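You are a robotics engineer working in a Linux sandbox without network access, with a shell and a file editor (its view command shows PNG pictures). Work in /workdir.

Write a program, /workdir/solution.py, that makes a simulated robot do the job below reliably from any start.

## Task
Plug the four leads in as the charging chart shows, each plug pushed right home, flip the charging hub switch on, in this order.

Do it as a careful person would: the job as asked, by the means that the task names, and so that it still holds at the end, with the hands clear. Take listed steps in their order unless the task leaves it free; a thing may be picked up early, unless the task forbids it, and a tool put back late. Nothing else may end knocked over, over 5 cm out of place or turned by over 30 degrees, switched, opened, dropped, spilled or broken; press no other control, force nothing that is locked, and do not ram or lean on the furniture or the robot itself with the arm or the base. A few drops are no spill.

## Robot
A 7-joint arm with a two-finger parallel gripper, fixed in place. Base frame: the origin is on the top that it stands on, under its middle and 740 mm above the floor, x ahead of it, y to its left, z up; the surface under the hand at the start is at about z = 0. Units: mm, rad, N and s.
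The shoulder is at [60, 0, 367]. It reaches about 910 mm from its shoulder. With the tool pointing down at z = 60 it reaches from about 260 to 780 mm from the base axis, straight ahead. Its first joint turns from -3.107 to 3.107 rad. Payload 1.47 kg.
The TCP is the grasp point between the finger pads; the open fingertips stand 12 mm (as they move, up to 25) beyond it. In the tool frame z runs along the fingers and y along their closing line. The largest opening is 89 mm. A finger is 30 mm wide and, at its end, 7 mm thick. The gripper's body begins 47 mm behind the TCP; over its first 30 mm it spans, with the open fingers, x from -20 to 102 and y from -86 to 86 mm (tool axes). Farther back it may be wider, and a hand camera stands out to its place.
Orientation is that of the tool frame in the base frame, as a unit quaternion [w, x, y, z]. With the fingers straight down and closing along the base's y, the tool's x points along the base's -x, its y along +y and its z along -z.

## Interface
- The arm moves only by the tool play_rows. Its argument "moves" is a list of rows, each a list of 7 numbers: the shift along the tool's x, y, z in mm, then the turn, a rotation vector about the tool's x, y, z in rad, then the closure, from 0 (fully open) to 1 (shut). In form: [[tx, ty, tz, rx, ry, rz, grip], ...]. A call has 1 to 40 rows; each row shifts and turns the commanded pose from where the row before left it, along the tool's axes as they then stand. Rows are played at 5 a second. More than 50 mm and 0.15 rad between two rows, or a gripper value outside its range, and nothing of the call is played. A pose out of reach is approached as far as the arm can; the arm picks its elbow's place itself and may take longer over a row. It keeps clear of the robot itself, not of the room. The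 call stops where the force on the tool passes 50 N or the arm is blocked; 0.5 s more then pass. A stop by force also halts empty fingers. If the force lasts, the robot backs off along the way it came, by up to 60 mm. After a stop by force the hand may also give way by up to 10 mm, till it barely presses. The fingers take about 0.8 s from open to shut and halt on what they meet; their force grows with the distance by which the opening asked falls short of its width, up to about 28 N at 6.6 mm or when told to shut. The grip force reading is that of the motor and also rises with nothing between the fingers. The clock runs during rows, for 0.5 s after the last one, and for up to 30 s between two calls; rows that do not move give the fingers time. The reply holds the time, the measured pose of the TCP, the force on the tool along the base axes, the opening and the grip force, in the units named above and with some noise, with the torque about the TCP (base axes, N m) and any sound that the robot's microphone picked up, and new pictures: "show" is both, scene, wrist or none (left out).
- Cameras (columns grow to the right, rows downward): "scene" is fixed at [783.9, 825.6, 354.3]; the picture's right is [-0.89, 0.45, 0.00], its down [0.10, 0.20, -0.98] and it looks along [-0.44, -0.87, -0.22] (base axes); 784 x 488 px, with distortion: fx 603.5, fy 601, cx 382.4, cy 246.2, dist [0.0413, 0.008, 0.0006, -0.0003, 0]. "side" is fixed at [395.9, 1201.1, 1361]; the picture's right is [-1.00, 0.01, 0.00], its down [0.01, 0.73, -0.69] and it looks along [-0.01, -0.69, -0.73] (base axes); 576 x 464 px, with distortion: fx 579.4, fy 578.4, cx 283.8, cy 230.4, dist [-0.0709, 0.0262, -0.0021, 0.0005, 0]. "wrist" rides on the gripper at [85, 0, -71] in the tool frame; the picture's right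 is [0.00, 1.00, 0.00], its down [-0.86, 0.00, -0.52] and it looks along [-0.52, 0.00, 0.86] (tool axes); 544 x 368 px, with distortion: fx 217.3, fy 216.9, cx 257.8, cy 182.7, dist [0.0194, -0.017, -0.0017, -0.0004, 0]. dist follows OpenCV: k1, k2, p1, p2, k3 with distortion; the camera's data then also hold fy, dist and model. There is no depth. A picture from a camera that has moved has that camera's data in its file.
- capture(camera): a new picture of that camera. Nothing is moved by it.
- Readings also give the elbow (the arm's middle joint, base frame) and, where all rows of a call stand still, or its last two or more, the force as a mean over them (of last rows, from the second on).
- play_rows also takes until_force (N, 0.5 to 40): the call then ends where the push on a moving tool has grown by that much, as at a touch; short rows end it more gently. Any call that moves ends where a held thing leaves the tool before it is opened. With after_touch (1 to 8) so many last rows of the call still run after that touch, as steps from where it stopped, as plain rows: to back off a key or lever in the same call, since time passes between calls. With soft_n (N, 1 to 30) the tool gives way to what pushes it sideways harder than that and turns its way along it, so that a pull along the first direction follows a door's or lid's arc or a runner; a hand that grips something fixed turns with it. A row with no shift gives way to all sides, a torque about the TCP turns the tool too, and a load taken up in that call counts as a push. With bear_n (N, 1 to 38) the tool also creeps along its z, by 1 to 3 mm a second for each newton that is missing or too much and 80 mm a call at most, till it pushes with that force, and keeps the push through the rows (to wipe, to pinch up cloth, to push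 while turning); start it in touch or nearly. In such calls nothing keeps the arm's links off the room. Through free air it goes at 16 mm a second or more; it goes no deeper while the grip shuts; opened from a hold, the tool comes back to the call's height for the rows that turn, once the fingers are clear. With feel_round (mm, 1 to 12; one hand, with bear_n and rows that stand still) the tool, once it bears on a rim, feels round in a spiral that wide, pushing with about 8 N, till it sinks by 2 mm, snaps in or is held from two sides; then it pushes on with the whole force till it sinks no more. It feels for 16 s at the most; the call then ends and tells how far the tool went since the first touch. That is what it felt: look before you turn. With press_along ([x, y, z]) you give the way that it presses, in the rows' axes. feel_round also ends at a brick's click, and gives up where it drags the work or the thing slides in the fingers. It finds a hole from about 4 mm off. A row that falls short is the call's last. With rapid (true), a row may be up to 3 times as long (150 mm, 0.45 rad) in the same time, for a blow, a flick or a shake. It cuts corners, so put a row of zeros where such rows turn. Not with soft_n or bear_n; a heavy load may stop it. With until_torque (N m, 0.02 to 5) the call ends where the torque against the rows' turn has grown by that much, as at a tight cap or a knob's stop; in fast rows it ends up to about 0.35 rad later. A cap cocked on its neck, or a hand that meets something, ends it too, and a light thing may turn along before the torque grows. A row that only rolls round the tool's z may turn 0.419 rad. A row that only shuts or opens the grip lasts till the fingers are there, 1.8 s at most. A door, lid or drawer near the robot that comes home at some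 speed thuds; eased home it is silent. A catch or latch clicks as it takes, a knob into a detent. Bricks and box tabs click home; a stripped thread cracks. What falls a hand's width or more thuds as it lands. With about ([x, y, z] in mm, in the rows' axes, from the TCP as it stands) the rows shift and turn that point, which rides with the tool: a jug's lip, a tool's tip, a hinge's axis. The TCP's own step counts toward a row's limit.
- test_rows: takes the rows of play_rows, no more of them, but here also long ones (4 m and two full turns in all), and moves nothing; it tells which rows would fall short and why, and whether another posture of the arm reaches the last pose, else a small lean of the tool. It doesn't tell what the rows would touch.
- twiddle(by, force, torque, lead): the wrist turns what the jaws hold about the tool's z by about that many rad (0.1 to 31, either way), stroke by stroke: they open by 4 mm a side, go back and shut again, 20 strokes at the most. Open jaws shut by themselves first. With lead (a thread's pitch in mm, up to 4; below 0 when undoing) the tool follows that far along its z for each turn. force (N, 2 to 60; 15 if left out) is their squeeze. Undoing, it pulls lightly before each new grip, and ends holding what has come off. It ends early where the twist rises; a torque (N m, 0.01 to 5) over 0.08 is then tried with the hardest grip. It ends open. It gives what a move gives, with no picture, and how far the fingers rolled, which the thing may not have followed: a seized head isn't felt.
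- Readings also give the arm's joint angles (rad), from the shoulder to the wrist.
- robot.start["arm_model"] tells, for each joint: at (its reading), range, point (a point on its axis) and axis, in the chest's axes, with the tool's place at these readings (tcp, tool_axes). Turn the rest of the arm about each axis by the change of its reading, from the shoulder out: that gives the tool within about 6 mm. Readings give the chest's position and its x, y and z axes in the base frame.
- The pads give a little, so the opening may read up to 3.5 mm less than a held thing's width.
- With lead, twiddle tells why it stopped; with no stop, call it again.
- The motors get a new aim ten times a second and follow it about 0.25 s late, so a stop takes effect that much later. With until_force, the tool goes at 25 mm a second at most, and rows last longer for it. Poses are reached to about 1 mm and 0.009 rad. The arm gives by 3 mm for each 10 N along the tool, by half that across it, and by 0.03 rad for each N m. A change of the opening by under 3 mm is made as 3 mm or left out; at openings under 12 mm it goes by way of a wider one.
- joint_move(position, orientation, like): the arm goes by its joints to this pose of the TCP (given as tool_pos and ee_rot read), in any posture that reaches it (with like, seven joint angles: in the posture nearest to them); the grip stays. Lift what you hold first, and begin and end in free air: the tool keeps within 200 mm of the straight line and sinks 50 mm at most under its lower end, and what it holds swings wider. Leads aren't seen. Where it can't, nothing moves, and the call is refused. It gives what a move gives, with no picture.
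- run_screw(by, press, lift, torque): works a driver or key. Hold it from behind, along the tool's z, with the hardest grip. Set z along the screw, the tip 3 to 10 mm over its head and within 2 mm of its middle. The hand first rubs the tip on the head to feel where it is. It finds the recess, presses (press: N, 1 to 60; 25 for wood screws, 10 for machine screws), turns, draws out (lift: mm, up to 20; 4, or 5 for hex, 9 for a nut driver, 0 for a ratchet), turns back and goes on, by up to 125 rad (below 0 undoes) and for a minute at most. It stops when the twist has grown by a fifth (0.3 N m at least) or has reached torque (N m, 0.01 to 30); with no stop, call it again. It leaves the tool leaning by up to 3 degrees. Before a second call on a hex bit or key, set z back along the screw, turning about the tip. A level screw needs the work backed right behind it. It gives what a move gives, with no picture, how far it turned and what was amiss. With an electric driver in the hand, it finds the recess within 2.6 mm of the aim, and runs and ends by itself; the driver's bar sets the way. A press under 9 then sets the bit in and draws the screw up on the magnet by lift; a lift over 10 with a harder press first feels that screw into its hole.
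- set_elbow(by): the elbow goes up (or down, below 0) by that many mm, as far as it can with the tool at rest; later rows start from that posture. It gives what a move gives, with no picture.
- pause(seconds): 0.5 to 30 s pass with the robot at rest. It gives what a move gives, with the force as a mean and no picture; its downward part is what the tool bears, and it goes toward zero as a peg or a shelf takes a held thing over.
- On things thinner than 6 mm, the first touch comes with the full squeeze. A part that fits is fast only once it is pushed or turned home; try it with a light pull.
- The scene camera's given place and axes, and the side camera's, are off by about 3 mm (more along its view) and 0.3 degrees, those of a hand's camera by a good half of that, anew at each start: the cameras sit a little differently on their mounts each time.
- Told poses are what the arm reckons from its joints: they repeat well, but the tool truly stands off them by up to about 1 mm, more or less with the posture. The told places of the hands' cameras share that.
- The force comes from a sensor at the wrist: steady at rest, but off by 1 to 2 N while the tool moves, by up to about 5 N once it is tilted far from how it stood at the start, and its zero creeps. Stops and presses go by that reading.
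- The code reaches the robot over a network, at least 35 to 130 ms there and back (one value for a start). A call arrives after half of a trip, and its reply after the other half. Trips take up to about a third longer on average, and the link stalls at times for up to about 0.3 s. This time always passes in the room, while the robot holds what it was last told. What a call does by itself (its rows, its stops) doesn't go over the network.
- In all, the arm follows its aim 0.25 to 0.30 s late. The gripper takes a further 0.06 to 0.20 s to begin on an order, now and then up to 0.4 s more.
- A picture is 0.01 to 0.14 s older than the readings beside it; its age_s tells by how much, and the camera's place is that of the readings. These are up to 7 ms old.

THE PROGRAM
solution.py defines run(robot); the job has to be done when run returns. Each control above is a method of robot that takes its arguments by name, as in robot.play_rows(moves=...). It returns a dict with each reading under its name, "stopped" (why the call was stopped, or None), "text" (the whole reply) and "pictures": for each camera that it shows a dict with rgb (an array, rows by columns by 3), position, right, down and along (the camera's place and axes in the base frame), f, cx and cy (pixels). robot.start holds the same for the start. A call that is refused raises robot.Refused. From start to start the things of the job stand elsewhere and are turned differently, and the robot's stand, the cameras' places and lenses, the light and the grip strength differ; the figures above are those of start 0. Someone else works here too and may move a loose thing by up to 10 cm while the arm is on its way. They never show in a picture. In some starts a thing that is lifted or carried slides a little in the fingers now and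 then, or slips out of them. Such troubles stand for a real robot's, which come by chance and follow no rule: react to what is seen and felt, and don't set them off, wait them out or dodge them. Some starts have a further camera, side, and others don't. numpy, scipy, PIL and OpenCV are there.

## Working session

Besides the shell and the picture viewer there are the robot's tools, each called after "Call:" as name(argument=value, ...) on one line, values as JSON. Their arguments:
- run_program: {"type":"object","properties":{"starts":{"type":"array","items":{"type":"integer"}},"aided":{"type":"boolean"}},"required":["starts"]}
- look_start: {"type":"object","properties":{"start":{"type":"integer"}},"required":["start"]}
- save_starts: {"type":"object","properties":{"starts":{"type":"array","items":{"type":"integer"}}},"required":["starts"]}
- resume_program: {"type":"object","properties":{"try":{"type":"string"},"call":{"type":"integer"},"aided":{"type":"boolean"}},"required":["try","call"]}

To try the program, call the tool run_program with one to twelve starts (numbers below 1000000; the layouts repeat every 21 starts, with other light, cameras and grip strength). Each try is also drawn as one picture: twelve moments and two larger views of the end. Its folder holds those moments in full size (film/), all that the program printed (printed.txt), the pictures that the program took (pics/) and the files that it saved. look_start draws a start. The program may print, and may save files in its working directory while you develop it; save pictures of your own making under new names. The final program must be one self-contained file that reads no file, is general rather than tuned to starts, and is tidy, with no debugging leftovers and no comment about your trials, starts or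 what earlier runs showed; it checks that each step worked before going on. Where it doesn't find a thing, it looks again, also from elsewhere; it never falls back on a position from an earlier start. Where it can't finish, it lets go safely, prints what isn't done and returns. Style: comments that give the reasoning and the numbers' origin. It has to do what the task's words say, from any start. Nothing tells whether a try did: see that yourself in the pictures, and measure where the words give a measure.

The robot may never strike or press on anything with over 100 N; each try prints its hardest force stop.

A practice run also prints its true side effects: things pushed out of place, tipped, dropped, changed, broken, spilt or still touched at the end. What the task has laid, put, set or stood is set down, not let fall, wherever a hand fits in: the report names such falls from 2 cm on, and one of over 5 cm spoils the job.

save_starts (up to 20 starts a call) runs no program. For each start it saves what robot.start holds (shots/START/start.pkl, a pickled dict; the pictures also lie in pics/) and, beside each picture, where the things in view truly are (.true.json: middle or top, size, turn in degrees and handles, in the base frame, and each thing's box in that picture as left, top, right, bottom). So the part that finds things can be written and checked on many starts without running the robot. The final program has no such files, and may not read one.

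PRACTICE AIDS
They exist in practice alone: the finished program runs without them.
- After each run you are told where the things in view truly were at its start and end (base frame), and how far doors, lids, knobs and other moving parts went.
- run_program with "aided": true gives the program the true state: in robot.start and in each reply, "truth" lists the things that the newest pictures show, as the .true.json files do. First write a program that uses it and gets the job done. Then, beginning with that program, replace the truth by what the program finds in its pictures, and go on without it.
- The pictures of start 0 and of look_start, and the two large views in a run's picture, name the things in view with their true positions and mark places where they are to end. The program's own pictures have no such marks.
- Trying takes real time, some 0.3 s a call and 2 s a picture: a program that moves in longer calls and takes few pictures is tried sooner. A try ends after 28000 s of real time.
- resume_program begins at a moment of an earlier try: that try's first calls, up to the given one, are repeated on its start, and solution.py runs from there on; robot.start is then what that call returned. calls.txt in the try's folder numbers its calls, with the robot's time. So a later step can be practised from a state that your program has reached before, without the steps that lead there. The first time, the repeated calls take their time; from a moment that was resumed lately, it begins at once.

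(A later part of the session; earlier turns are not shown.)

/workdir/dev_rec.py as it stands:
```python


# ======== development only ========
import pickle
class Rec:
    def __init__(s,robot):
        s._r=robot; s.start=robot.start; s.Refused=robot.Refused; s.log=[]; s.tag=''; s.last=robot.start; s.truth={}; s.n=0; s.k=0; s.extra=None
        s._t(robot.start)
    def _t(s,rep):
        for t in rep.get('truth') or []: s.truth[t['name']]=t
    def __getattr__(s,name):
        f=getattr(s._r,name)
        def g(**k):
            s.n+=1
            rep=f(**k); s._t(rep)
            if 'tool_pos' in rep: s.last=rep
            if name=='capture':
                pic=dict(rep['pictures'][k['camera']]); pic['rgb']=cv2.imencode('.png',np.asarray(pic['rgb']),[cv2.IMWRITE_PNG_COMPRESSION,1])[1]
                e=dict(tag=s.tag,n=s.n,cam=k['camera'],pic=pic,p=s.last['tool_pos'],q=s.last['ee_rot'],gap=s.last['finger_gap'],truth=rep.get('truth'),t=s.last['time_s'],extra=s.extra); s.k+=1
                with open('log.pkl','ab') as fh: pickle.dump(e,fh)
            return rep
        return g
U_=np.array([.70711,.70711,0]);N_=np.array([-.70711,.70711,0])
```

Call:
run_program(starts=[27], aided=true)

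```text
start 27: the program ran to its end; ended at 237 s after 166 calls; force stops 0; side effects: none; picture: runs/019_start27/film.png
truly, at the start (base frame, mm): teal lead middle [753.0, 218.0, 2.0]; teal wide plug middle [646.0, 157.0, 5.0], turned 116.0 degrees; teal round plug middle [665.0, 117.0, 6.0], turned 116.0 degrees; orange lead middle [350.0, 146.0, 2.0]; orange wide plug middle [453.0, 226.0, 5.0], turned -62.0 degrees; orange narrow plug middle [473.0, 186.0, 5.0], turned -62.0 degrees; purple lead middle [586.0, 245.0, 2.0]; purple wide plug middle [513.0, 137.0, 5.0], turned 155.0 degrees; purple round plug middle [552.0, 119.0, 6.0], turned 155.0 degrees; red lead middle [311.0, -79.0, 2.0]; red wide plug middle [431.0, -30.0, 5.0], turned -77.0 degrees; red narrow plug middle [440.0, -73.0, 5.0], turned -77.0 degrees; charging hub switch middle [593.0, -41.0, 56.0], turned to -0.0 degrees (shut 0.0, open 20.0)
truly, at the end (base frame, mm): teal lead middle [753.0, 219.0, 2.0]; teal wide plug middle [647.0, 157.0, 5.0], turned 116.0 degrees; teal round plug middle [665.0, 117.0, 6.0], turned 116.0 degrees; orange lead middle [350.0, 146.0, 2.0]; orange wide plug middle [453.0, 226.0, 5.0], turned -62.0 degrees; orange narrow plug middle [473.0, 186.0, 5.0], turned -62.0 degrees; purple lead middle [524.0, 20.0, 7.0]; purple wide plug middle [589.0, 175.0, 6.0], turned 51.0 degrees; purple round plug middle [433.0, -114.0, 30.0], turned -136.0 degrees; red lead middle [311.0, -79.0, 2.0]; red wide plug middle [431.0, -30.0, 5.0], turned -77.0 degrees; red narrow plug middle [440.0, -73.0, 5.0], turned -77.0 degrees; charging hub switch middle [593.0, -41.0, 56.0], turned to -0.0 degrees (shut 0.0, open 20.0); charging chart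 middle [842.0, -46.0, 133.0], turned -137.0 degrees
truly, parts that move: charging hub switch turns from 0 (shut) to 20 (open) degrees: -0 at the start, -0 to -0 on the way, -0 at the end
```

```bash
cd /workdir; python3 st3.py 019; tail -5 runs/019_start27/dev.txt | cut -c1-200
```

```text
019_start27 
   f0 z0..11 (r0 d-0 u-1.2 m0.04) g10.9^0.0 [-0.86 0.27 0.4] 0  [1.0 0.0] 10.9  [0.45 -0.34 0.69] 0  [1.0 -2.0] 10.9  finish night True 
   f0 z0..10 (r0 d-0 u-0.6 m0.03) g17.2^0.0 draw out lay[-95.0 0.0 0.0] 0.42 0.0 103  
   f0 z0..10 (r0 d0 u-0.3 m0.03) g16.8^0.0 [0.82 -0.05 -1.13] 0  [-1.0 -2.0] 16.8  BAD120,1.2 
   C0 z0..12 (r0 d-0 u-0.2 m0.03) g17.2^0.0 [0.11 0.3 -0.04] 0  [0.0 -1.0] 17.2  BAD120,-1.2 
   f0 z0..11 (r0 d0 u-1.0 m0.03) g17.2^0.0 [0.39 -0.5 -0.24] 0  [0.0 0.0] 17.2  BAD80,0
 157  222.6 gap 17.2 0.0
 159  225.2 pic 33 lifted
 159  225.2 true [0.39 -0.5 -0.24] 0 
 159  225.2 slide [0.0 0.0] 17.2
 160  225.2 BAD 80 0
```

```bash
cd /workdir && ls && wc -l src/*.py solution.py && cat build.sh
```

```text
__pycache__
build.sh
c1.py
dev_job.py
dev_rec.py
dev_res.py
dl.py
ed.py
k1.py
k2.py
kin.py
lib0.py
m1.py
m2.py
m3.py
m4.py
m5.py
m6.py
m7.py
mkres.py
mont.py
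mv.py
p1.py
p10.py
p11.py
p12.py
p13.py
p2.py
p3.py
p4.py
p5.py
p6.py
p7.py
p8.py
p9.py
pics
q1.py
q2.py
q3.py
q4.py
q5.py
q6.py
q7.py
q8.py
runs
seg.sh
sh.py
sh2.py
sh3.py
shots
showlog.py
solution.py
src
src_012
src_017
st1.py
st2.py
st3.py
start0
sum.sh
sv.py
t1.py
t2.py
t3.py
t4.py
v
v1.py
x1.py
x2.py
x3.py
x4.py
x5.py
   118 src/a_head.py
   197 src/b_arm.py
   197 src/c_plugs.py
    70 src/d_room.py
   225 src/e_sight.py
    75 src/f_hand.py
   275 src/g_job.py
   535 src/h_work.py
  1786 solution.py
  3478 total
#!/bin/sh
# dev build: sh build.sh dev_job.py ; final: sh build.sh
cd /workdir
if [ -n "$1" ]; then cat src/*.py dev_rec.py "$@" > solution.py; else cat src/*.py > solution.py; fi
python3 -m py_compile solution.py
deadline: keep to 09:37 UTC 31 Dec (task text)
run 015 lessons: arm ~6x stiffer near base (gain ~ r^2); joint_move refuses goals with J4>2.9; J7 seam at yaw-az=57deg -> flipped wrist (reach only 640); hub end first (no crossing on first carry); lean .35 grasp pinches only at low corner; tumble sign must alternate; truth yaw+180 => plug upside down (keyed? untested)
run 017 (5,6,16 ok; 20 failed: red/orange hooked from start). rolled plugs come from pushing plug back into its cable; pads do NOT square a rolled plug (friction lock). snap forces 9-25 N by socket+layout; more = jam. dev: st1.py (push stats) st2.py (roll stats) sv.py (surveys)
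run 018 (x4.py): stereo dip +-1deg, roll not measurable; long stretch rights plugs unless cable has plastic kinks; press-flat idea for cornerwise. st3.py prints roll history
```

```bash
cd /workdir && cat src/a_head.py src/b_arm.py
```

```text
"""Plug four leads into a charging hub and its docks as the chart shows, then switch the hub on.

The hand camera finds the hub, the docks, the chart and the plugs. Each plug is taken from above
by its sides, measured in the fingers, lined up with its socket and pushed till it snaps home.
A plug that lies badly is first laid out in the open. Units are mm, rad and N.
"""
import collections
import itertools

import cv2
import numpy as np
from scipy import ndimage
from scipy.optimize import least_squares
from scipy.spatial.transform import Rotation

UP = np.array([0.0, 0.0, 1.0])


class Trouble(Exception):
    """A step did not work out; the caller looks again or tries another way."""


# ---------------------------------------------------------------- geometry

def unit(v):
    return v / np.linalg.norm(v)


def heading(yaw):
    return np.array([np.cos(yaw), np.sin(yaw), 0.0])


def wrap(angle):
    return (angle + np.pi) % (2 * np.pi) - np.pi


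def turn(rotvec):
    return cv2.Rodrigues(np.asarray(rotvec, float))[0]


def turn_between(a, b):
    """The rotation vector, in a's axes, that takes the frame a to the frame b."""
    return Rotation.from_matrix(a.T @ b).as_rotvec()


def yaw_of(v):
    return np.arctan2(v[1], v[0])


def frame(yaw, roll=0.0, dip=0.0):
    """Axes of a thing whose x points along yaw, dips below the level, and is what it is rolled about."""
    return turn([0, 0, yaw]) @ turn([0, dip, 0]) @ turn([roll, 0, 0])


def tool_frame(yaw, lean=0.0, roll=0.0):
    """Fingers down and the camera looking along yaw; lean puts the fingertips ahead of the wrist."""
    return frame(yaw, roll) @ turn([0, -lean, 0]) @ np.diag([-1.0, 1.0, -1.0])


def box_points(x, y, z, spacing=14.0):
    """Points spread over the faces of the box that spans the three ranges."""
    axes = [np.linspace(a, b, int(np.ceil(abs(b - a) / spacing)) + 1) for a, b in (x, y, z)]
    grid = np.stack(np.meshgrid(*axes, indexing="ij"), -1)
    shell = np.ones(grid.shape[:3], bool)
    shell[1:-1, 1:-1, 1:-1] = False
    return grid[shell]


def box_distance(points, low, high):
    """Distance of points from an axis-aligned box, below zero inside it."""
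    d = np.maximum(low - points, points - high)
    return np.linalg.norm(np.maximum(d, 0), axis=-1) + np.minimum(d.max(-1), 0)


class View:
    """A picture with its camera's model; shift corrects the camera's told place."""

    def __init__(self, picture, shift=0.0):
        self.rgb = np.asarray(picture["rgb"], np.float32)
        self.place = np.asarray(picture["position"], float) + shift
        u, _, v = np.linalg.svd(np.array([picture[k] for k in ("right", "down", "along")], float))
        self.axes = u @ v
        self.focal = np.array([picture["f"], picture.get("fy", picture["f"])])
        self.centre = np.array([picture["cx"], picture["cy"]]) - 0.5       # counted from the first pixel's middle
        self.dist = np.asarray(picture.get("dist", np.zeros(5)), float)
        self.free = np.ones(self.rgb.shape[:2], np.float32)     # 0 where the hand hides the room
        self.leads = np.zeros_like(self.free)                   # 1 where a lead shows; see paint

    def pixel(self, points):
        q = (np.asarray(points, float) - self.place) @ self.axes.T
        depth = np.maximum(q[..., 2], 1.0)
        x, y = q[..., 0] / depth, q[..., 1] / depth
        k1, k2, p1, p2, k3 = self.dist
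        r = np.minimum(x * x + y * y, 2.6)      # the lens model folds back beyond the picture's corners
        g = 1 + r * (k1 + r * (k2 + r * k3))
        bent = np.stack([x * g + 2 * p1 * x * y + p2 * (r + 2 * x * x),
                         y * g + p1 * (r + 2 * y * y) + 2 * p2 * x * y], -1)
        return bent * self.focal + self.centre

    def ray(self, pixels):
        pixels = np.asarray(pixels, float)
        matrix = np.array([[self.focal[0], 0, self.centre[0]], [0, self.focal[1], self.centre[1]], [0, 0, 1]])
        flat = cv2.undistortPoints(pixels.reshape(-1, 1, 2), matrix, self.dist).reshape(pixels.shape)
        rays = np.concatenate([flat, np.ones(flat.shape[:-1] + (1,))], -1) @ self.axes
        return rays / np.linalg.norm(rays, axis=-1, keepdims=True)

    def on_plane(self, pixels, point, normal):
        rays = self.ray(pixels)
        return self.place + rays * ((point - self.place) @ normal / (rays @ normal))[..., None]

    def sample(self, image, points):
        """The image's values where a grid of points shows; zero outside the picture."""
        at = np.clip(self.pixel(points), -9, 9999).astype(np.float32)
        return cv2.remap(image, at[..., 0], at[..., 1], cv2.INTER_LINEAR)


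def plane_grid(origin, across, along, columns, rows):
    return origin + columns[None, :, None] * across + rows[:, None, None] * along


# ---------------------------------------------------------------- the arm

FULL_OPENING = 89.0
FINGER_HALF = 15.0                          # a finger is 30 wide
CAMERA_AT = np.array([85.0, 0.0, -70.0])    # the hand camera's place in the tool frame
SWIVELS = (0.7, 0.4, 1.05)           # elbow swung this far to the right: clear of the shoulder's and wrist's dead points
FOLD = 2.85         # the robot swings its joints only into postures whose elbow is folded less than this
NEUTRAL = np.array([-1.3, 0.6, 1.4, 2.45, -1.0, 0.8, -1.5])     # such a posture, ahead of the base


def finger_reach(gap):
    """How far the fingertips stand beyond the TCP; felt on the table at five openings."""
    return np.interp(gap, [0, 27, 44, 70, 89], [25.6, 25.6, 24.3, 19.5, 13.0])


def hand_boxes(gap):
    """The hand as boxes in the tool frame, measured in side pictures; the fingertips come first."""
    tip, inner = finger_reach(gap), gap / 2
    knuckle = 62 + 24 * gap / FULL_OPENING
    boxes = []
    for x, y, z in (((-15, 15), (inner, inner + 7), (tip - 14, tip)),
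                    ((-16, 16), (inner, inner + 14), (tip - 45, tip - 14)),
                    ((-13, 13), (inner, (inner + knuckle) / 2 + 8), (tip - 58, tip - 42)),
                    ((-13, 13), (min(inner, 20), knuckle), (-65, tip - 58))):
        boxes += [(x, y, z), (x, (-y[1], -y[0]), z)]
    return boxes + [((-28, 28), (-52, 52), (-85, -44)), ((-39, 39), (-56, 56), (-150, -85)),
                    ((-59, -39), (-22, 22), (-117, -80)),       # a box on the body's front
                    ((72, 108), (-16, 16), (-96, -61)),         # the camera
                    ((39, 75), (-7, 7), (-125, -85)),           # its strut
                    ((-42, 42), (-42, 42), (-260, -150))]       # the wrist


class Kinematics:
    """The arm's joints as robot.start describes them."""

    def __init__(self, start):
        model, chest = start["arm_model"], np.array(start["chest position"])
        self.zero, self.limits = np.array(model["at"]), np.array(model["range"])
        self.points = np.array(model["point"]) + chest
        self.axes = np.array([unit(np.array(a)) for a in model["axis"]])
        self.tcp, self.tool = np.array(model["tcp"]) + chest, np.array(model["tool_axes"]).T

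    def forward(self, joints):
        """The tool's place and axes, and a point on each joint's axis."""
        rot, shift, points = np.eye(3), np.zeros(3), []
        for point, axis, angle in zip(self.points, self.axes, joints - self.zero):
            points.append(rot @ point + shift)
            step = turn(axis * angle)
            shift = shift + rot @ (point - step @ point)
            rot = rot @ step
        return rot @ self.tcp + shift, rot @ self.tool, np.array(points)

    @staticmethod
    def swivel(points):
        """How far the elbow is swung to the right about the line from shoulder to wrist."""
        line = unit(points[5] - points[1])
        up = unit(UP - line * line[2])
        elbow = points[3] - points[1]
        return np.arctan2(elbow @ np.cross(line, up), elbow @ up)

    def solve(self, place, axes, swivel, joints=NEUTRAL):
        """Joint angles for a pose, followed out from a known posture; None if it is too far."""
        def miss(joints, goal, goal_axes):
            p, r, points = self.forward(joints)
            return np.r_[p - goal, 200 * turn_between(goal_axes, r), 60 * (self.swivel(points) - swivel)]

        first, first_axes, _ = self.forward(joints)
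        spin = turn_between(first_axes, axes)
        for share in (0.33, 0.67, 1.0):
            goal = (first + share * (place - first), first_axes @ turn(share * spin))
            fit = least_squares(miss, joints, args=goal, max_nfev=15)
            joints = fit.x
        return joints if np.abs(fit.fun[:6]).max() < 1 else None

    def posture(self, place, axes, may_flip=True):
        """Joint angles for a pose with room to spare at every joint; None if there are none.

        Where the last joint's range ends, a wrist that is flipped over takes it to the range's middle,
        at the cost of 150 in reach. Failing that, the hand is turned the long way round."""
        spare = np.array([0.07] * 6 + [0.13])
        for swivel in SWIVELS:
            joints = self.solve(place, axes, swivel)
            if joints is None:
                continue
            options = [joints, np.r_[joints[:6], wrap(joints[6])]]
            if may_flip and -4.0 < joints[6] < -2.8:
                options.insert(0, self.solve(place, axes, swivel, joints * [1, 1, 1, 1, 1, -1, 1] + [0, 0, 0, 0, np.pi, 0, np.pi]))
            for joints in options:
                if joints is not None and np.all((joints > self.limits[:, 0] + spare) & (joints < self.limits[:, 1] - spare)):
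                    return joints
        return None

    def nudged(self, joints, place):
        """The posture nearest to the given one that has the TCP at about this place."""
        low, high = self.limits[:, 0] + 0.1, self.limits[:, 1] - 0.1
        high[3] = FOLD
        return least_squares(lambda trial: np.r_[self.forward(trial)[0] - place, 80 * (trial - joints)],
                             np.clip(joints, low, high), bounds=(low, high), max_nfev=12).x


class Arm:
    """Moves in the base frame, keeping track of the commanded pose that the rows add to."""

    def __init__(self, robot):
        self.robot = robot
        self.kinematics = Kinematics(robot.start)
        self.camera_shift = np.zeros(3)     # true less told place of the hand camera, tool frame
        self.opening = FULL_OPENING
        self.sounds = ""
        self.note(robot.start)
        self.aim, self.aim_axes = self.place, self.axes

    def note(self, reply):
        w, x, y, z = reply["ee_rot"]
        self.place = np.array(reply["tool_pos"], float)
        self.axes = Rotation.from_quat([x, y, z, w]).as_matrix()
        self.force = np.array(reply["force"], float)
        self.gap = reply["finger_gap"]
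        self.joints = np.array(reply["joint angles"], float)
        self.stopped = reply["stopped"]
        self.sounds += " ".join(line for line in reply["text"].splitlines() if line.startswith("heard"))

    def is_at(self, place, axes):
        return np.linalg.norm(self.place - place) < 8 and np.linalg.norm(turn_between(self.axes, axes)) < 0.04

    def heard(self, sound):
        return sound in self.sounds

    def rows(self, poses, step=40.0, spin=0.13, start=None):
        place, axes = start or (self.aim, self.aim_axes)
        closure = float(np.clip(1 - self.opening / FULL_OPENING, 0, 1))
        rows = []
        for goal, goal_axes in poses:
            shift, rotvec = goal - place, turn_between(axes, goal_axes)
            count = int(max(1, np.ceil(np.linalg.norm(shift) / step), np.ceil(np.linalg.norm(rotvec) / spin)))
            for k in range(count):
                now = axes @ turn(rotvec * k / count)
                rows.append([*map(float, now.T @ shift / count), *map(float, rotvec / count), closure])
            place, axes = goal, goal_axes
        return rows

    def play(self, rows, **options):
        """Plays rows; False if the robot stopped early or fell short."""
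        for first in range(0, len(rows), 40):
            part = rows[first:first + 40]
            self.note(self.robot.play_rows(moves=part, **options))
            for row in part:
                self.aim = self.aim + self.aim_axes @ row[:3]
                self.aim_axes = self.aim_axes @ turn(row[3:6])
            off, twist = self.place - self.aim, turn_between(self.aim_axes, self.axes)
            load = np.linalg.norm(self.force)
            # The arm gives by up to 0.7 mm for each newton; more than that is a row that fell short.
            short = np.linalg.norm(off) > 4 + 0.8 * load or np.linalg.norm(twist) > 0.04 + 0.003 * load
            if self.stopped or short:
                self.aim, self.aim_axes = self.place, self.axes
                return False
            if load < 2.5:      # in free air the readings scatter round the robot's aim: follow them slowly
                self.aim, self.aim_axes = self.aim + 0.3 * off, self.aim_axes @ turn(0.3 * twist)
        return True

    def move(self, poses, step=40.0, spin=0.13, **options):
        return self.play(self.rows(poses, step, spin), **options)

    def shift(self, by, step=40.0, **options):
        return self.move([(self.aim + by, self.aim_axes)], step, **options)

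    def reaches(self, poses):
        """Whether the robot says that it can follow these poses from where it stands."""
        try:
            reply = self.robot.test_rows(moves=self.rows(poses, 400.0, 1.0))
        except self.robot.Refused:
            return False
        self.why = reply["text"]
        return "every row is in reach" in reply["text"]

    def grip(self, opening):
        self.opening = opening
        self.play(self.rows([(self.aim, self.aim_axes)] * 3))

    def take_posture(self, place, axes, joints):
        x, y, z, w = map(float, Rotation.from_matrix(axes).as_quat())
        self.note(self.robot.joint_move(position=[*map(float, place)], orientation=[w, x, y, z],
                                        like=[*map(float, joints)]))
        self.aim, self.aim_axes = self.place, self.axes

    def look(self):
        """A picture from the hand camera, with what the hand hides marked."""
        picture = self.robot.capture(camera="wrist")["pictures"]["wrist"]
        view = View(picture, self.axes @ self.camera_shift)
        for box in hand_boxes(self.gap)[:9]:
            corners = np.array(list(itertools.product(*box))) @ self.axes.T + self.place
            outline = cv2.convexHull(np.clip(view.pixel(corners), -3000, 3000).round().astype(np.int32))
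            cv2.fillConvexPoly(view.free, outline, 0.0)
        view.tool = (self.place, self.axes)
        return view
```

```bash
cd /workdir && cat src/c_plugs.py src/d_room.py
```

```text
# ---------------------------------------------------------------- plugs and leads in pictures

BODY = 30.0             # a plug's body is this long; 10 of strain relief follow, then the cable
BEVEL = 1.7             # the body's edges are rounded off by about this
CABLE = 4.0             # the cable's thickness


class Shape:
    """A kind of plug. Its frame lies in the body's front face, x along the tip, y across the flat."""

    def __init__(self, name, width, height, tip, tip_width, tip_height):
        self.name, self.width, self.height, self.tip = name, width, height, tip
        self.round = width == height
        body = [self.ring(x, width - 2 * less, height - 2 * less, self.round)
                for x, less in ((0, BEVEL), (-BEVEL, 0), (BEVEL - BODY, 0), (-BODY, BEVEL))]
        relief = [self.ring(-BODY, 7, 7, True), self.ring(-BODY - 10, 4.5, 4.5, True)]
        metal = [self.ring(x, tip_width, tip_height, self.round) for x in (0, tip)]
        self.parts = [np.concatenate(part) for part in (body, relief, metal)]

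    @staticmethod
    def ring(x, width, height, rounded):
        if rounded:
            return np.array([[x, width / 2 * np.cos(a), height / 2 * np.sin(a)] for a in np.arange(12) * np.pi / 6])
        return np.array([[x, y * (width / 2 - less), z * (height / 2 - BEVEL + less)]
                         for y in (-1, 1) for z in (-1, 1) for less in (0, BEVEL)])

    def rest(self, roll=0.0, dip=0.0):
        """The height of the body's middle when the plug lies on the table, so tilted."""
        return -((np.concatenate(self.parts) + [BODY / 2, 0, 0]) @ frame(0, roll, dip)[2]).min()


# Sizes as measured in close pictures.
WIDE = Shape("wide", 17.0, 10.0, 9.0, 12.0, 4.5)
NARROW = Shape("narrow", 14.0, 9.0, 6.0, 8.5, 3.0)
ROUND = Shape("round", 11.0, 11.0, 10.0, 5.5, 5.5)


def chroma(rgb, white):
    """Colour as a complex number: its angle is the hue, which shade and blur leave alone."""
    r = rgb / white
    return (r[..., 0] - (r[..., 1] + r[..., 2]) / 2 + 0.866j * (r[..., 1] - r[..., 2])) / (r.mean(-1) + 0.1)


def paint(view, white, colours):
    """Gives the view one layer for each lead colour: how far each pixel is covered by it."""
    tint = chroma(cv2.GaussianBlur(view.rgb, (0, 0), 0.5), white)
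    apart = np.array([np.abs(np.angle(tint / colour)) for colour in colours])
    nearest = apart.argmin(0)
    # Highlights keep about half of a lead's saturation; the table shows less than a tenth.
    view.layers = [(np.clip((np.abs(tint) / abs(colour) - 0.2) / 0.35, 0, 1)
                    * (nearest == k) * (apart[k] < 0.45) * view.free).astype(np.float32)
                   for k, colour in enumerate(colours)]
    view.leads = np.max(view.layers, 0)


def inside(outline, pixels):
    """How many pixels deep each pixel lies inside the convex hull of the outline's points."""
    hull = outline[cv2.convexHull(outline.astype(np.float32), returnPoints=False)[:, 0]]
    edges = np.roll(hull, -1, 0) - hull
    normals = np.c_[-edges[:, 1], edges[:, 0]] / (np.linalg.norm(edges, axis=1)[:, None] + 1e-9)
    return (pixels @ normals.T - (hull * normals).sum(1)).min(1)


class Plug:
    """A plug's pose, how badly its outline matched the pictures (0 is perfect) and how much of it showed its colour."""

    def __init__(self, colour, shape, middle, yaw, roll=0.0, dip=0.0):
        self.colour, self.shape, self.middle = colour, shape, np.asarray(middle, float)
        self.yaw, self.roll, self.dip, self.axes = yaw, roll, dip, frame(yaw, roll, dip)
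        self.place = self.middle + BODY / 2 * self.axes[:, 0]
        self.width = np.ptp(shape.parts[0] @ frame(0, roll)[1])     # as it lies
        self.misfit, self.shown = np.inf, 0.0

    def at(self, x):
        return self.place + x * self.axes[:, 0]

    def moved(self, by):
        return Plug(self.colour, self.shape, self.middle + by, self.yaw, self.roll, self.dip)

    def resting(self, table, dip):
        """The plug at the same spot with that dip, just touching the table."""
        middle = np.r_[self.middle[:2], table + self.shape.rest(self.roll, dip)]
        return Plug(self.colour, self.shape, middle, self.yaw, self.roll, dip)

    def depth(self, view, pixels, part):
        return inside(view.pixel(self.shape.parts[part] @ self.axes.T + self.place), pixels)

    def beside(self, view, points):
        """Which points of a grid show clear of the plug."""
        pixels = view.pixel(points).reshape(-1, 2)
        return np.maximum(self.depth(view, pixels, 0), self.depth(view, pixels, 1)).reshape(points.shape[:2]) < -1.5

    def cover(self, view, pixels, blur):
        """How far the plug's coloured parts would cover these pixels."""
        depth = np.maximum(self.depth(view, pixels, 0), self.depth(view, pixels, 1))
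        if (view.place - self.place) @ self.axes[:, 0] > 0:     # seen from ahead, the metal tip hides some
            depth = np.minimum(depth, -self.depth(view, pixels, 2))
        return 0.5 + 0.5 * np.tanh((depth + 0.1) / blur)

    def window(self, view, margin):
        """The pixels round the plug, and what they show: its colour's cover and a weight."""
        scale = view.focal[0] / np.linalg.norm(self.middle - view.place)
        outline = view.pixel(np.concatenate(self.shape.parts[:2]) @ self.axes.T + self.place)
        low = np.maximum(outline.min(0) - margin * scale, 0).astype(int)
        high = np.minimum(outline.max(0) + margin * scale, np.array(view.free.shape[::-1]) - 1).astype(int)
        pixels = np.stack(np.meshgrid(np.arange(low[0], high[0] + 1), np.arange(low[1], high[1] + 1)), -1).reshape(-1, 2)
        cable = view.pixel(Shape.ring(0, 12, 12, True)[:, None] @ self.axes.T + [self.at(-BODY - 9), self.at(-BODY - 30)])
        pixels = pixels[(inside(outline, pixels) > -margin * scale) & (inside(cable.reshape(-1, 2), pixels) < 0)]
        column, row = pixels.T
        own = view.layers[self.colour][row, column]
        others = ndimage.grey_dilation(view.leads - view.layers[self.colour], 3)[row, column]
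        return pixels.astype(float), own, view.free[row, column] * (1 - others) / scale

    def fitted(self, views, free=(0, 1, 3)):
        """The pose that best explains the outline; of x, y, z, yaw, roll and dip only the free ones change."""
        free, first = list(free), np.r_[self.middle, self.yaw, self.roll, self.dip]
        scale = np.array([1, 1, 1, 0.05, 0.15, 0.05])[free]

        def posed(steps):
            v = first.copy()
            v[free] += steps * scale
            return Plug(self.colour, self.shape, v[:3], *v[3:])

        def misses(steps, windows, blur):
            plug = posed(steps)
            parts = [(plug.cover(view, pixels, blur) - own) * weight for view, (pixels, own, weight) in zip(views, windows)]
            return np.concatenate(parts + [0.02 * steps])       # a weak pull toward the first guess

        steps = np.zeros(len(free))
        for margin, blur in ((7, 1.8), (4, 0.8)):
            windows = [posed(steps).window(view, margin) for view in views]
            steps = least_squares(misses, steps, args=(windows, blur), max_nfev=12, ftol=1e-3).x
        plug = posed(steps)
        wrong = area = coloured = 0.0
        for view in views:
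            pixels, own, weight = plug.window(view, 3)
            cover = plug.cover(view, pixels, 0.8)
            wrong += ((cover - own) ** 2) @ weight ** 2
            area += cover @ weight ** 2
            coloured += (cover * own) @ weight ** 2
        whole = len(views) * BODY * plug.width
        plug.shown = coloured / whole
        plug.misfit = (wrong + 0.3 * max(0.0, 0.9 * whole - area)) / whole    # what is hidden counts a little
        plug.misfit += 0.05 * abs(np.sin(plug.roll))                          # plugs seldom lie on edge
        return plug


def spot_plugs(view, colour, shape, table, usable, count=3):
    """Rough poses of plugs of one colour and shape that lie on the table, by a template on its plane."""
    cell = 1.5
    steps = np.arange(-400, 400, cell)
    centre = view.on_plane(view.centre, table * UP, UP)
    grid = plane_grid(np.r_[(centre[:2] + view.place[:2]) / 2, table + shape.height / 2], heading(0), heading(np.pi / 2), steps, steps)
    own = view.sample(view.layers[colour], grid) * usable(grid)
    rows, columns = np.nonzero(ndimage.uniform_filter(own, 6) > 0.55)
    if not len(rows):
        return []
    crop = np.s_[max(rows.min() - 25, 0):rows.max() + 25, max(columns.min() - 25, 0):columns.max() + 25]
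    own, grid = own[crop], grid[crop]
    x, y = np.meshgrid(*[np.arange(-22, 23) * cell] * 2)
    yaws = np.arange(36) * np.pi / 18
    scores = []
    for yaw in yaws:
        along, across = x * np.cos(yaw) + y * np.sin(yaw), np.abs(y * np.cos(yaw) - x * np.sin(yaw))
        body = (np.abs(along) < BODY / 2) & (across < shape.width / 2)
        tail = (along <= -BODY / 2) & (along > -BODY / 2 - 14) & (across < 3)
        rim = (np.abs(along) < BODY / 2 + 7) & (across < shape.width / 2 + 5) & ~body & ~tail
        scores.append(cv2.filter2D(own, -1, ((1.0 * body + 1.0 * tail - 0.8 * rim) / (body | tail).sum()).astype(np.float32)))
    best, turned = np.max(scores, 0), np.argmax(scores, 0)
    peaks = np.argwhere((best == ndimage.maximum_filter(best, 13)) & (best > 0.35))
    peaks = sorted(map(tuple, peaks), key=lambda peak: -best[peak])[:count]
    return [Plug(colour, shape, np.r_[grid[peak][:2], table + shape.rest(roll)], yaws[turned[peak]], roll)
            for peak in peaks for roll in ((0.0,) if shape.round else (0.0, np.pi / 2))]


# A point of a cable, its way toward the plug, the run of cable from the plug's middle, and a picture that shows it.
Spot = collections.namedtuple("Spot", "point yaw run view")


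def follow_cable(views, plug, table, length):
    """Spots on the cable behind a plug."""
    point, yaw, passed = np.r_[plug.at(-BODY - 8)[:2], table + CABLE / 2], plug.yaw, []
    bends = np.linspace(-0.6, 0.6, 17)
    for run in range(int(BODY / 2) + 18, length, 10):
        view = next((view for view in views if view.sample(view.free, point[None, None] - 14 * heading(yaw)) > 0.9), views[-1])
        ahead = np.array([point - np.outer((6, 10, 14), heading(yaw + bend)) for bend in bends])
        cover = view.sample(view.layers[plug.colour], ahead).mean(1)
        if cover.max() > 0.5:
            best = np.argmax(ndimage.uniform_filter1d(cover, 3) - 0.2 * np.abs(bends))
            yaw += bends[best]
            passed.append(Spot(ahead[best, 1], yaw, run, view))
        elif view.sample(view.leads, ahead)[len(bends) // 2].max() < 0.5:   # lost, not just crossed by another
            break
        point = point - 10 * heading(yaw)
    return passed


# ---------------------------------------------------------------- the station and what stands round it

class Socket:
    """A port of the hub or a dock's socket; place is its middle in the face."""

    def __init__(self, name, shape, place):
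        self.name, self.shape, self.place = name, shape, place
        self.label = self.seen_from = None      # a dock's name as a picture, and the camera's place for it
        self.colour = None      # the lead that the chart assigns to it
        self.filled = self.home = False         # a plug sticks in it; that plug is right home
        self.failures = self.tumbles = 0        # vain attempts at its plug; times that it was rolled over
        self.tried = []         # where its plug was taken to be laid out


class Station:
    """The row of hub and docks. Its axes: left as one faces the sockets, outward, up."""

    def __init__(self, origin, yaw):
        self.origin, self.yaw = origin, yaw     # the foot of the hub's face; the way that plugs go in
        self.inward, self.left = heading(yaw), heading(yaw + np.pi / 2)
        self.axes = np.array([self.left, -self.inward, UP])
        self.ports, self.docks = [], []

    @property
    def sockets(self):
        return self.ports + self.docks

    def at(self, left, out, up):
        return self.origin + np.array([left, out, up]) @ self.axes

    def local(self, points):
        return (points - self.origin) @ self.axes.T

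    def obstacles(self):
        """Boxes in the station's axes, measured in pictures and rounded up."""
        boxes = [((-94, -66, 0), (94, 0, 51)), ((-76, -62, 0), (-44, -30, 63)),     # the hub; its switch
                 ((-500, -400, 0), (500, -110, 275))]                               # the chart
        docks = [self.local(dock.place)[0] for dock in self.docks]
        for low, high in [(left - 43, left + 43) for left in docks] or [(-500, -150), (150, 500)]:
            boxes += [((low, -110, 0), (high, 0, 47)),                                          # a dock
                      ((low, -110, 0), (high, -16, 124)), ((low, -110, 0), (high, -30, 240))]   # its device
        for socket in self.sockets:
            if socket.filled:
                left, _, up = self.local(socket.place)
                boxes.append(((left - 9, 0, 0), (left + 9, BODY + 12, up + 6)))
        return np.array(boxes, float)

    def clearance(self, poses, gap, held=None):
        """The least room between the hand, at any of these poses, and what stands on the table."""
        hand = np.concatenate([box_points(*box) for box in hand_boxes(gap)] + ([] if held is None else [held]))
        points = np.concatenate([hand @ axes.T + place for place, axes in poses])
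        plate = box_distance(points, np.array([-300, -140, 0]), np.array([140, 210, 105]))  # the robot's own foot
        column = np.hypot(points[:, 0], points[:, 1]) - 100
        local = self.local(points)
        local = local[local[:, 1] < 120]
        near = [box_distance(local, low, high).min(initial=np.inf) for low, high in self.obstacles()]
        return min(plate.min(), column.min(), *near)


def along_path(start, poses, spacing=25.0):
    """The poses that rows pass through on their way."""
    passed, (place, axes) = [], start
    for goal, goal_axes in poses:
        spin = turn_between(axes, goal_axes)
        count = int(1 + (np.linalg.norm(goal - place) + 120 * np.linalg.norm(spin)) / spacing)
        passed += [(place + k / count * (goal - place), axes @ turn(k / count * spin)) for k in range(1, count + 1)]
        place, axes = goal, goal_axes
    return passed
```

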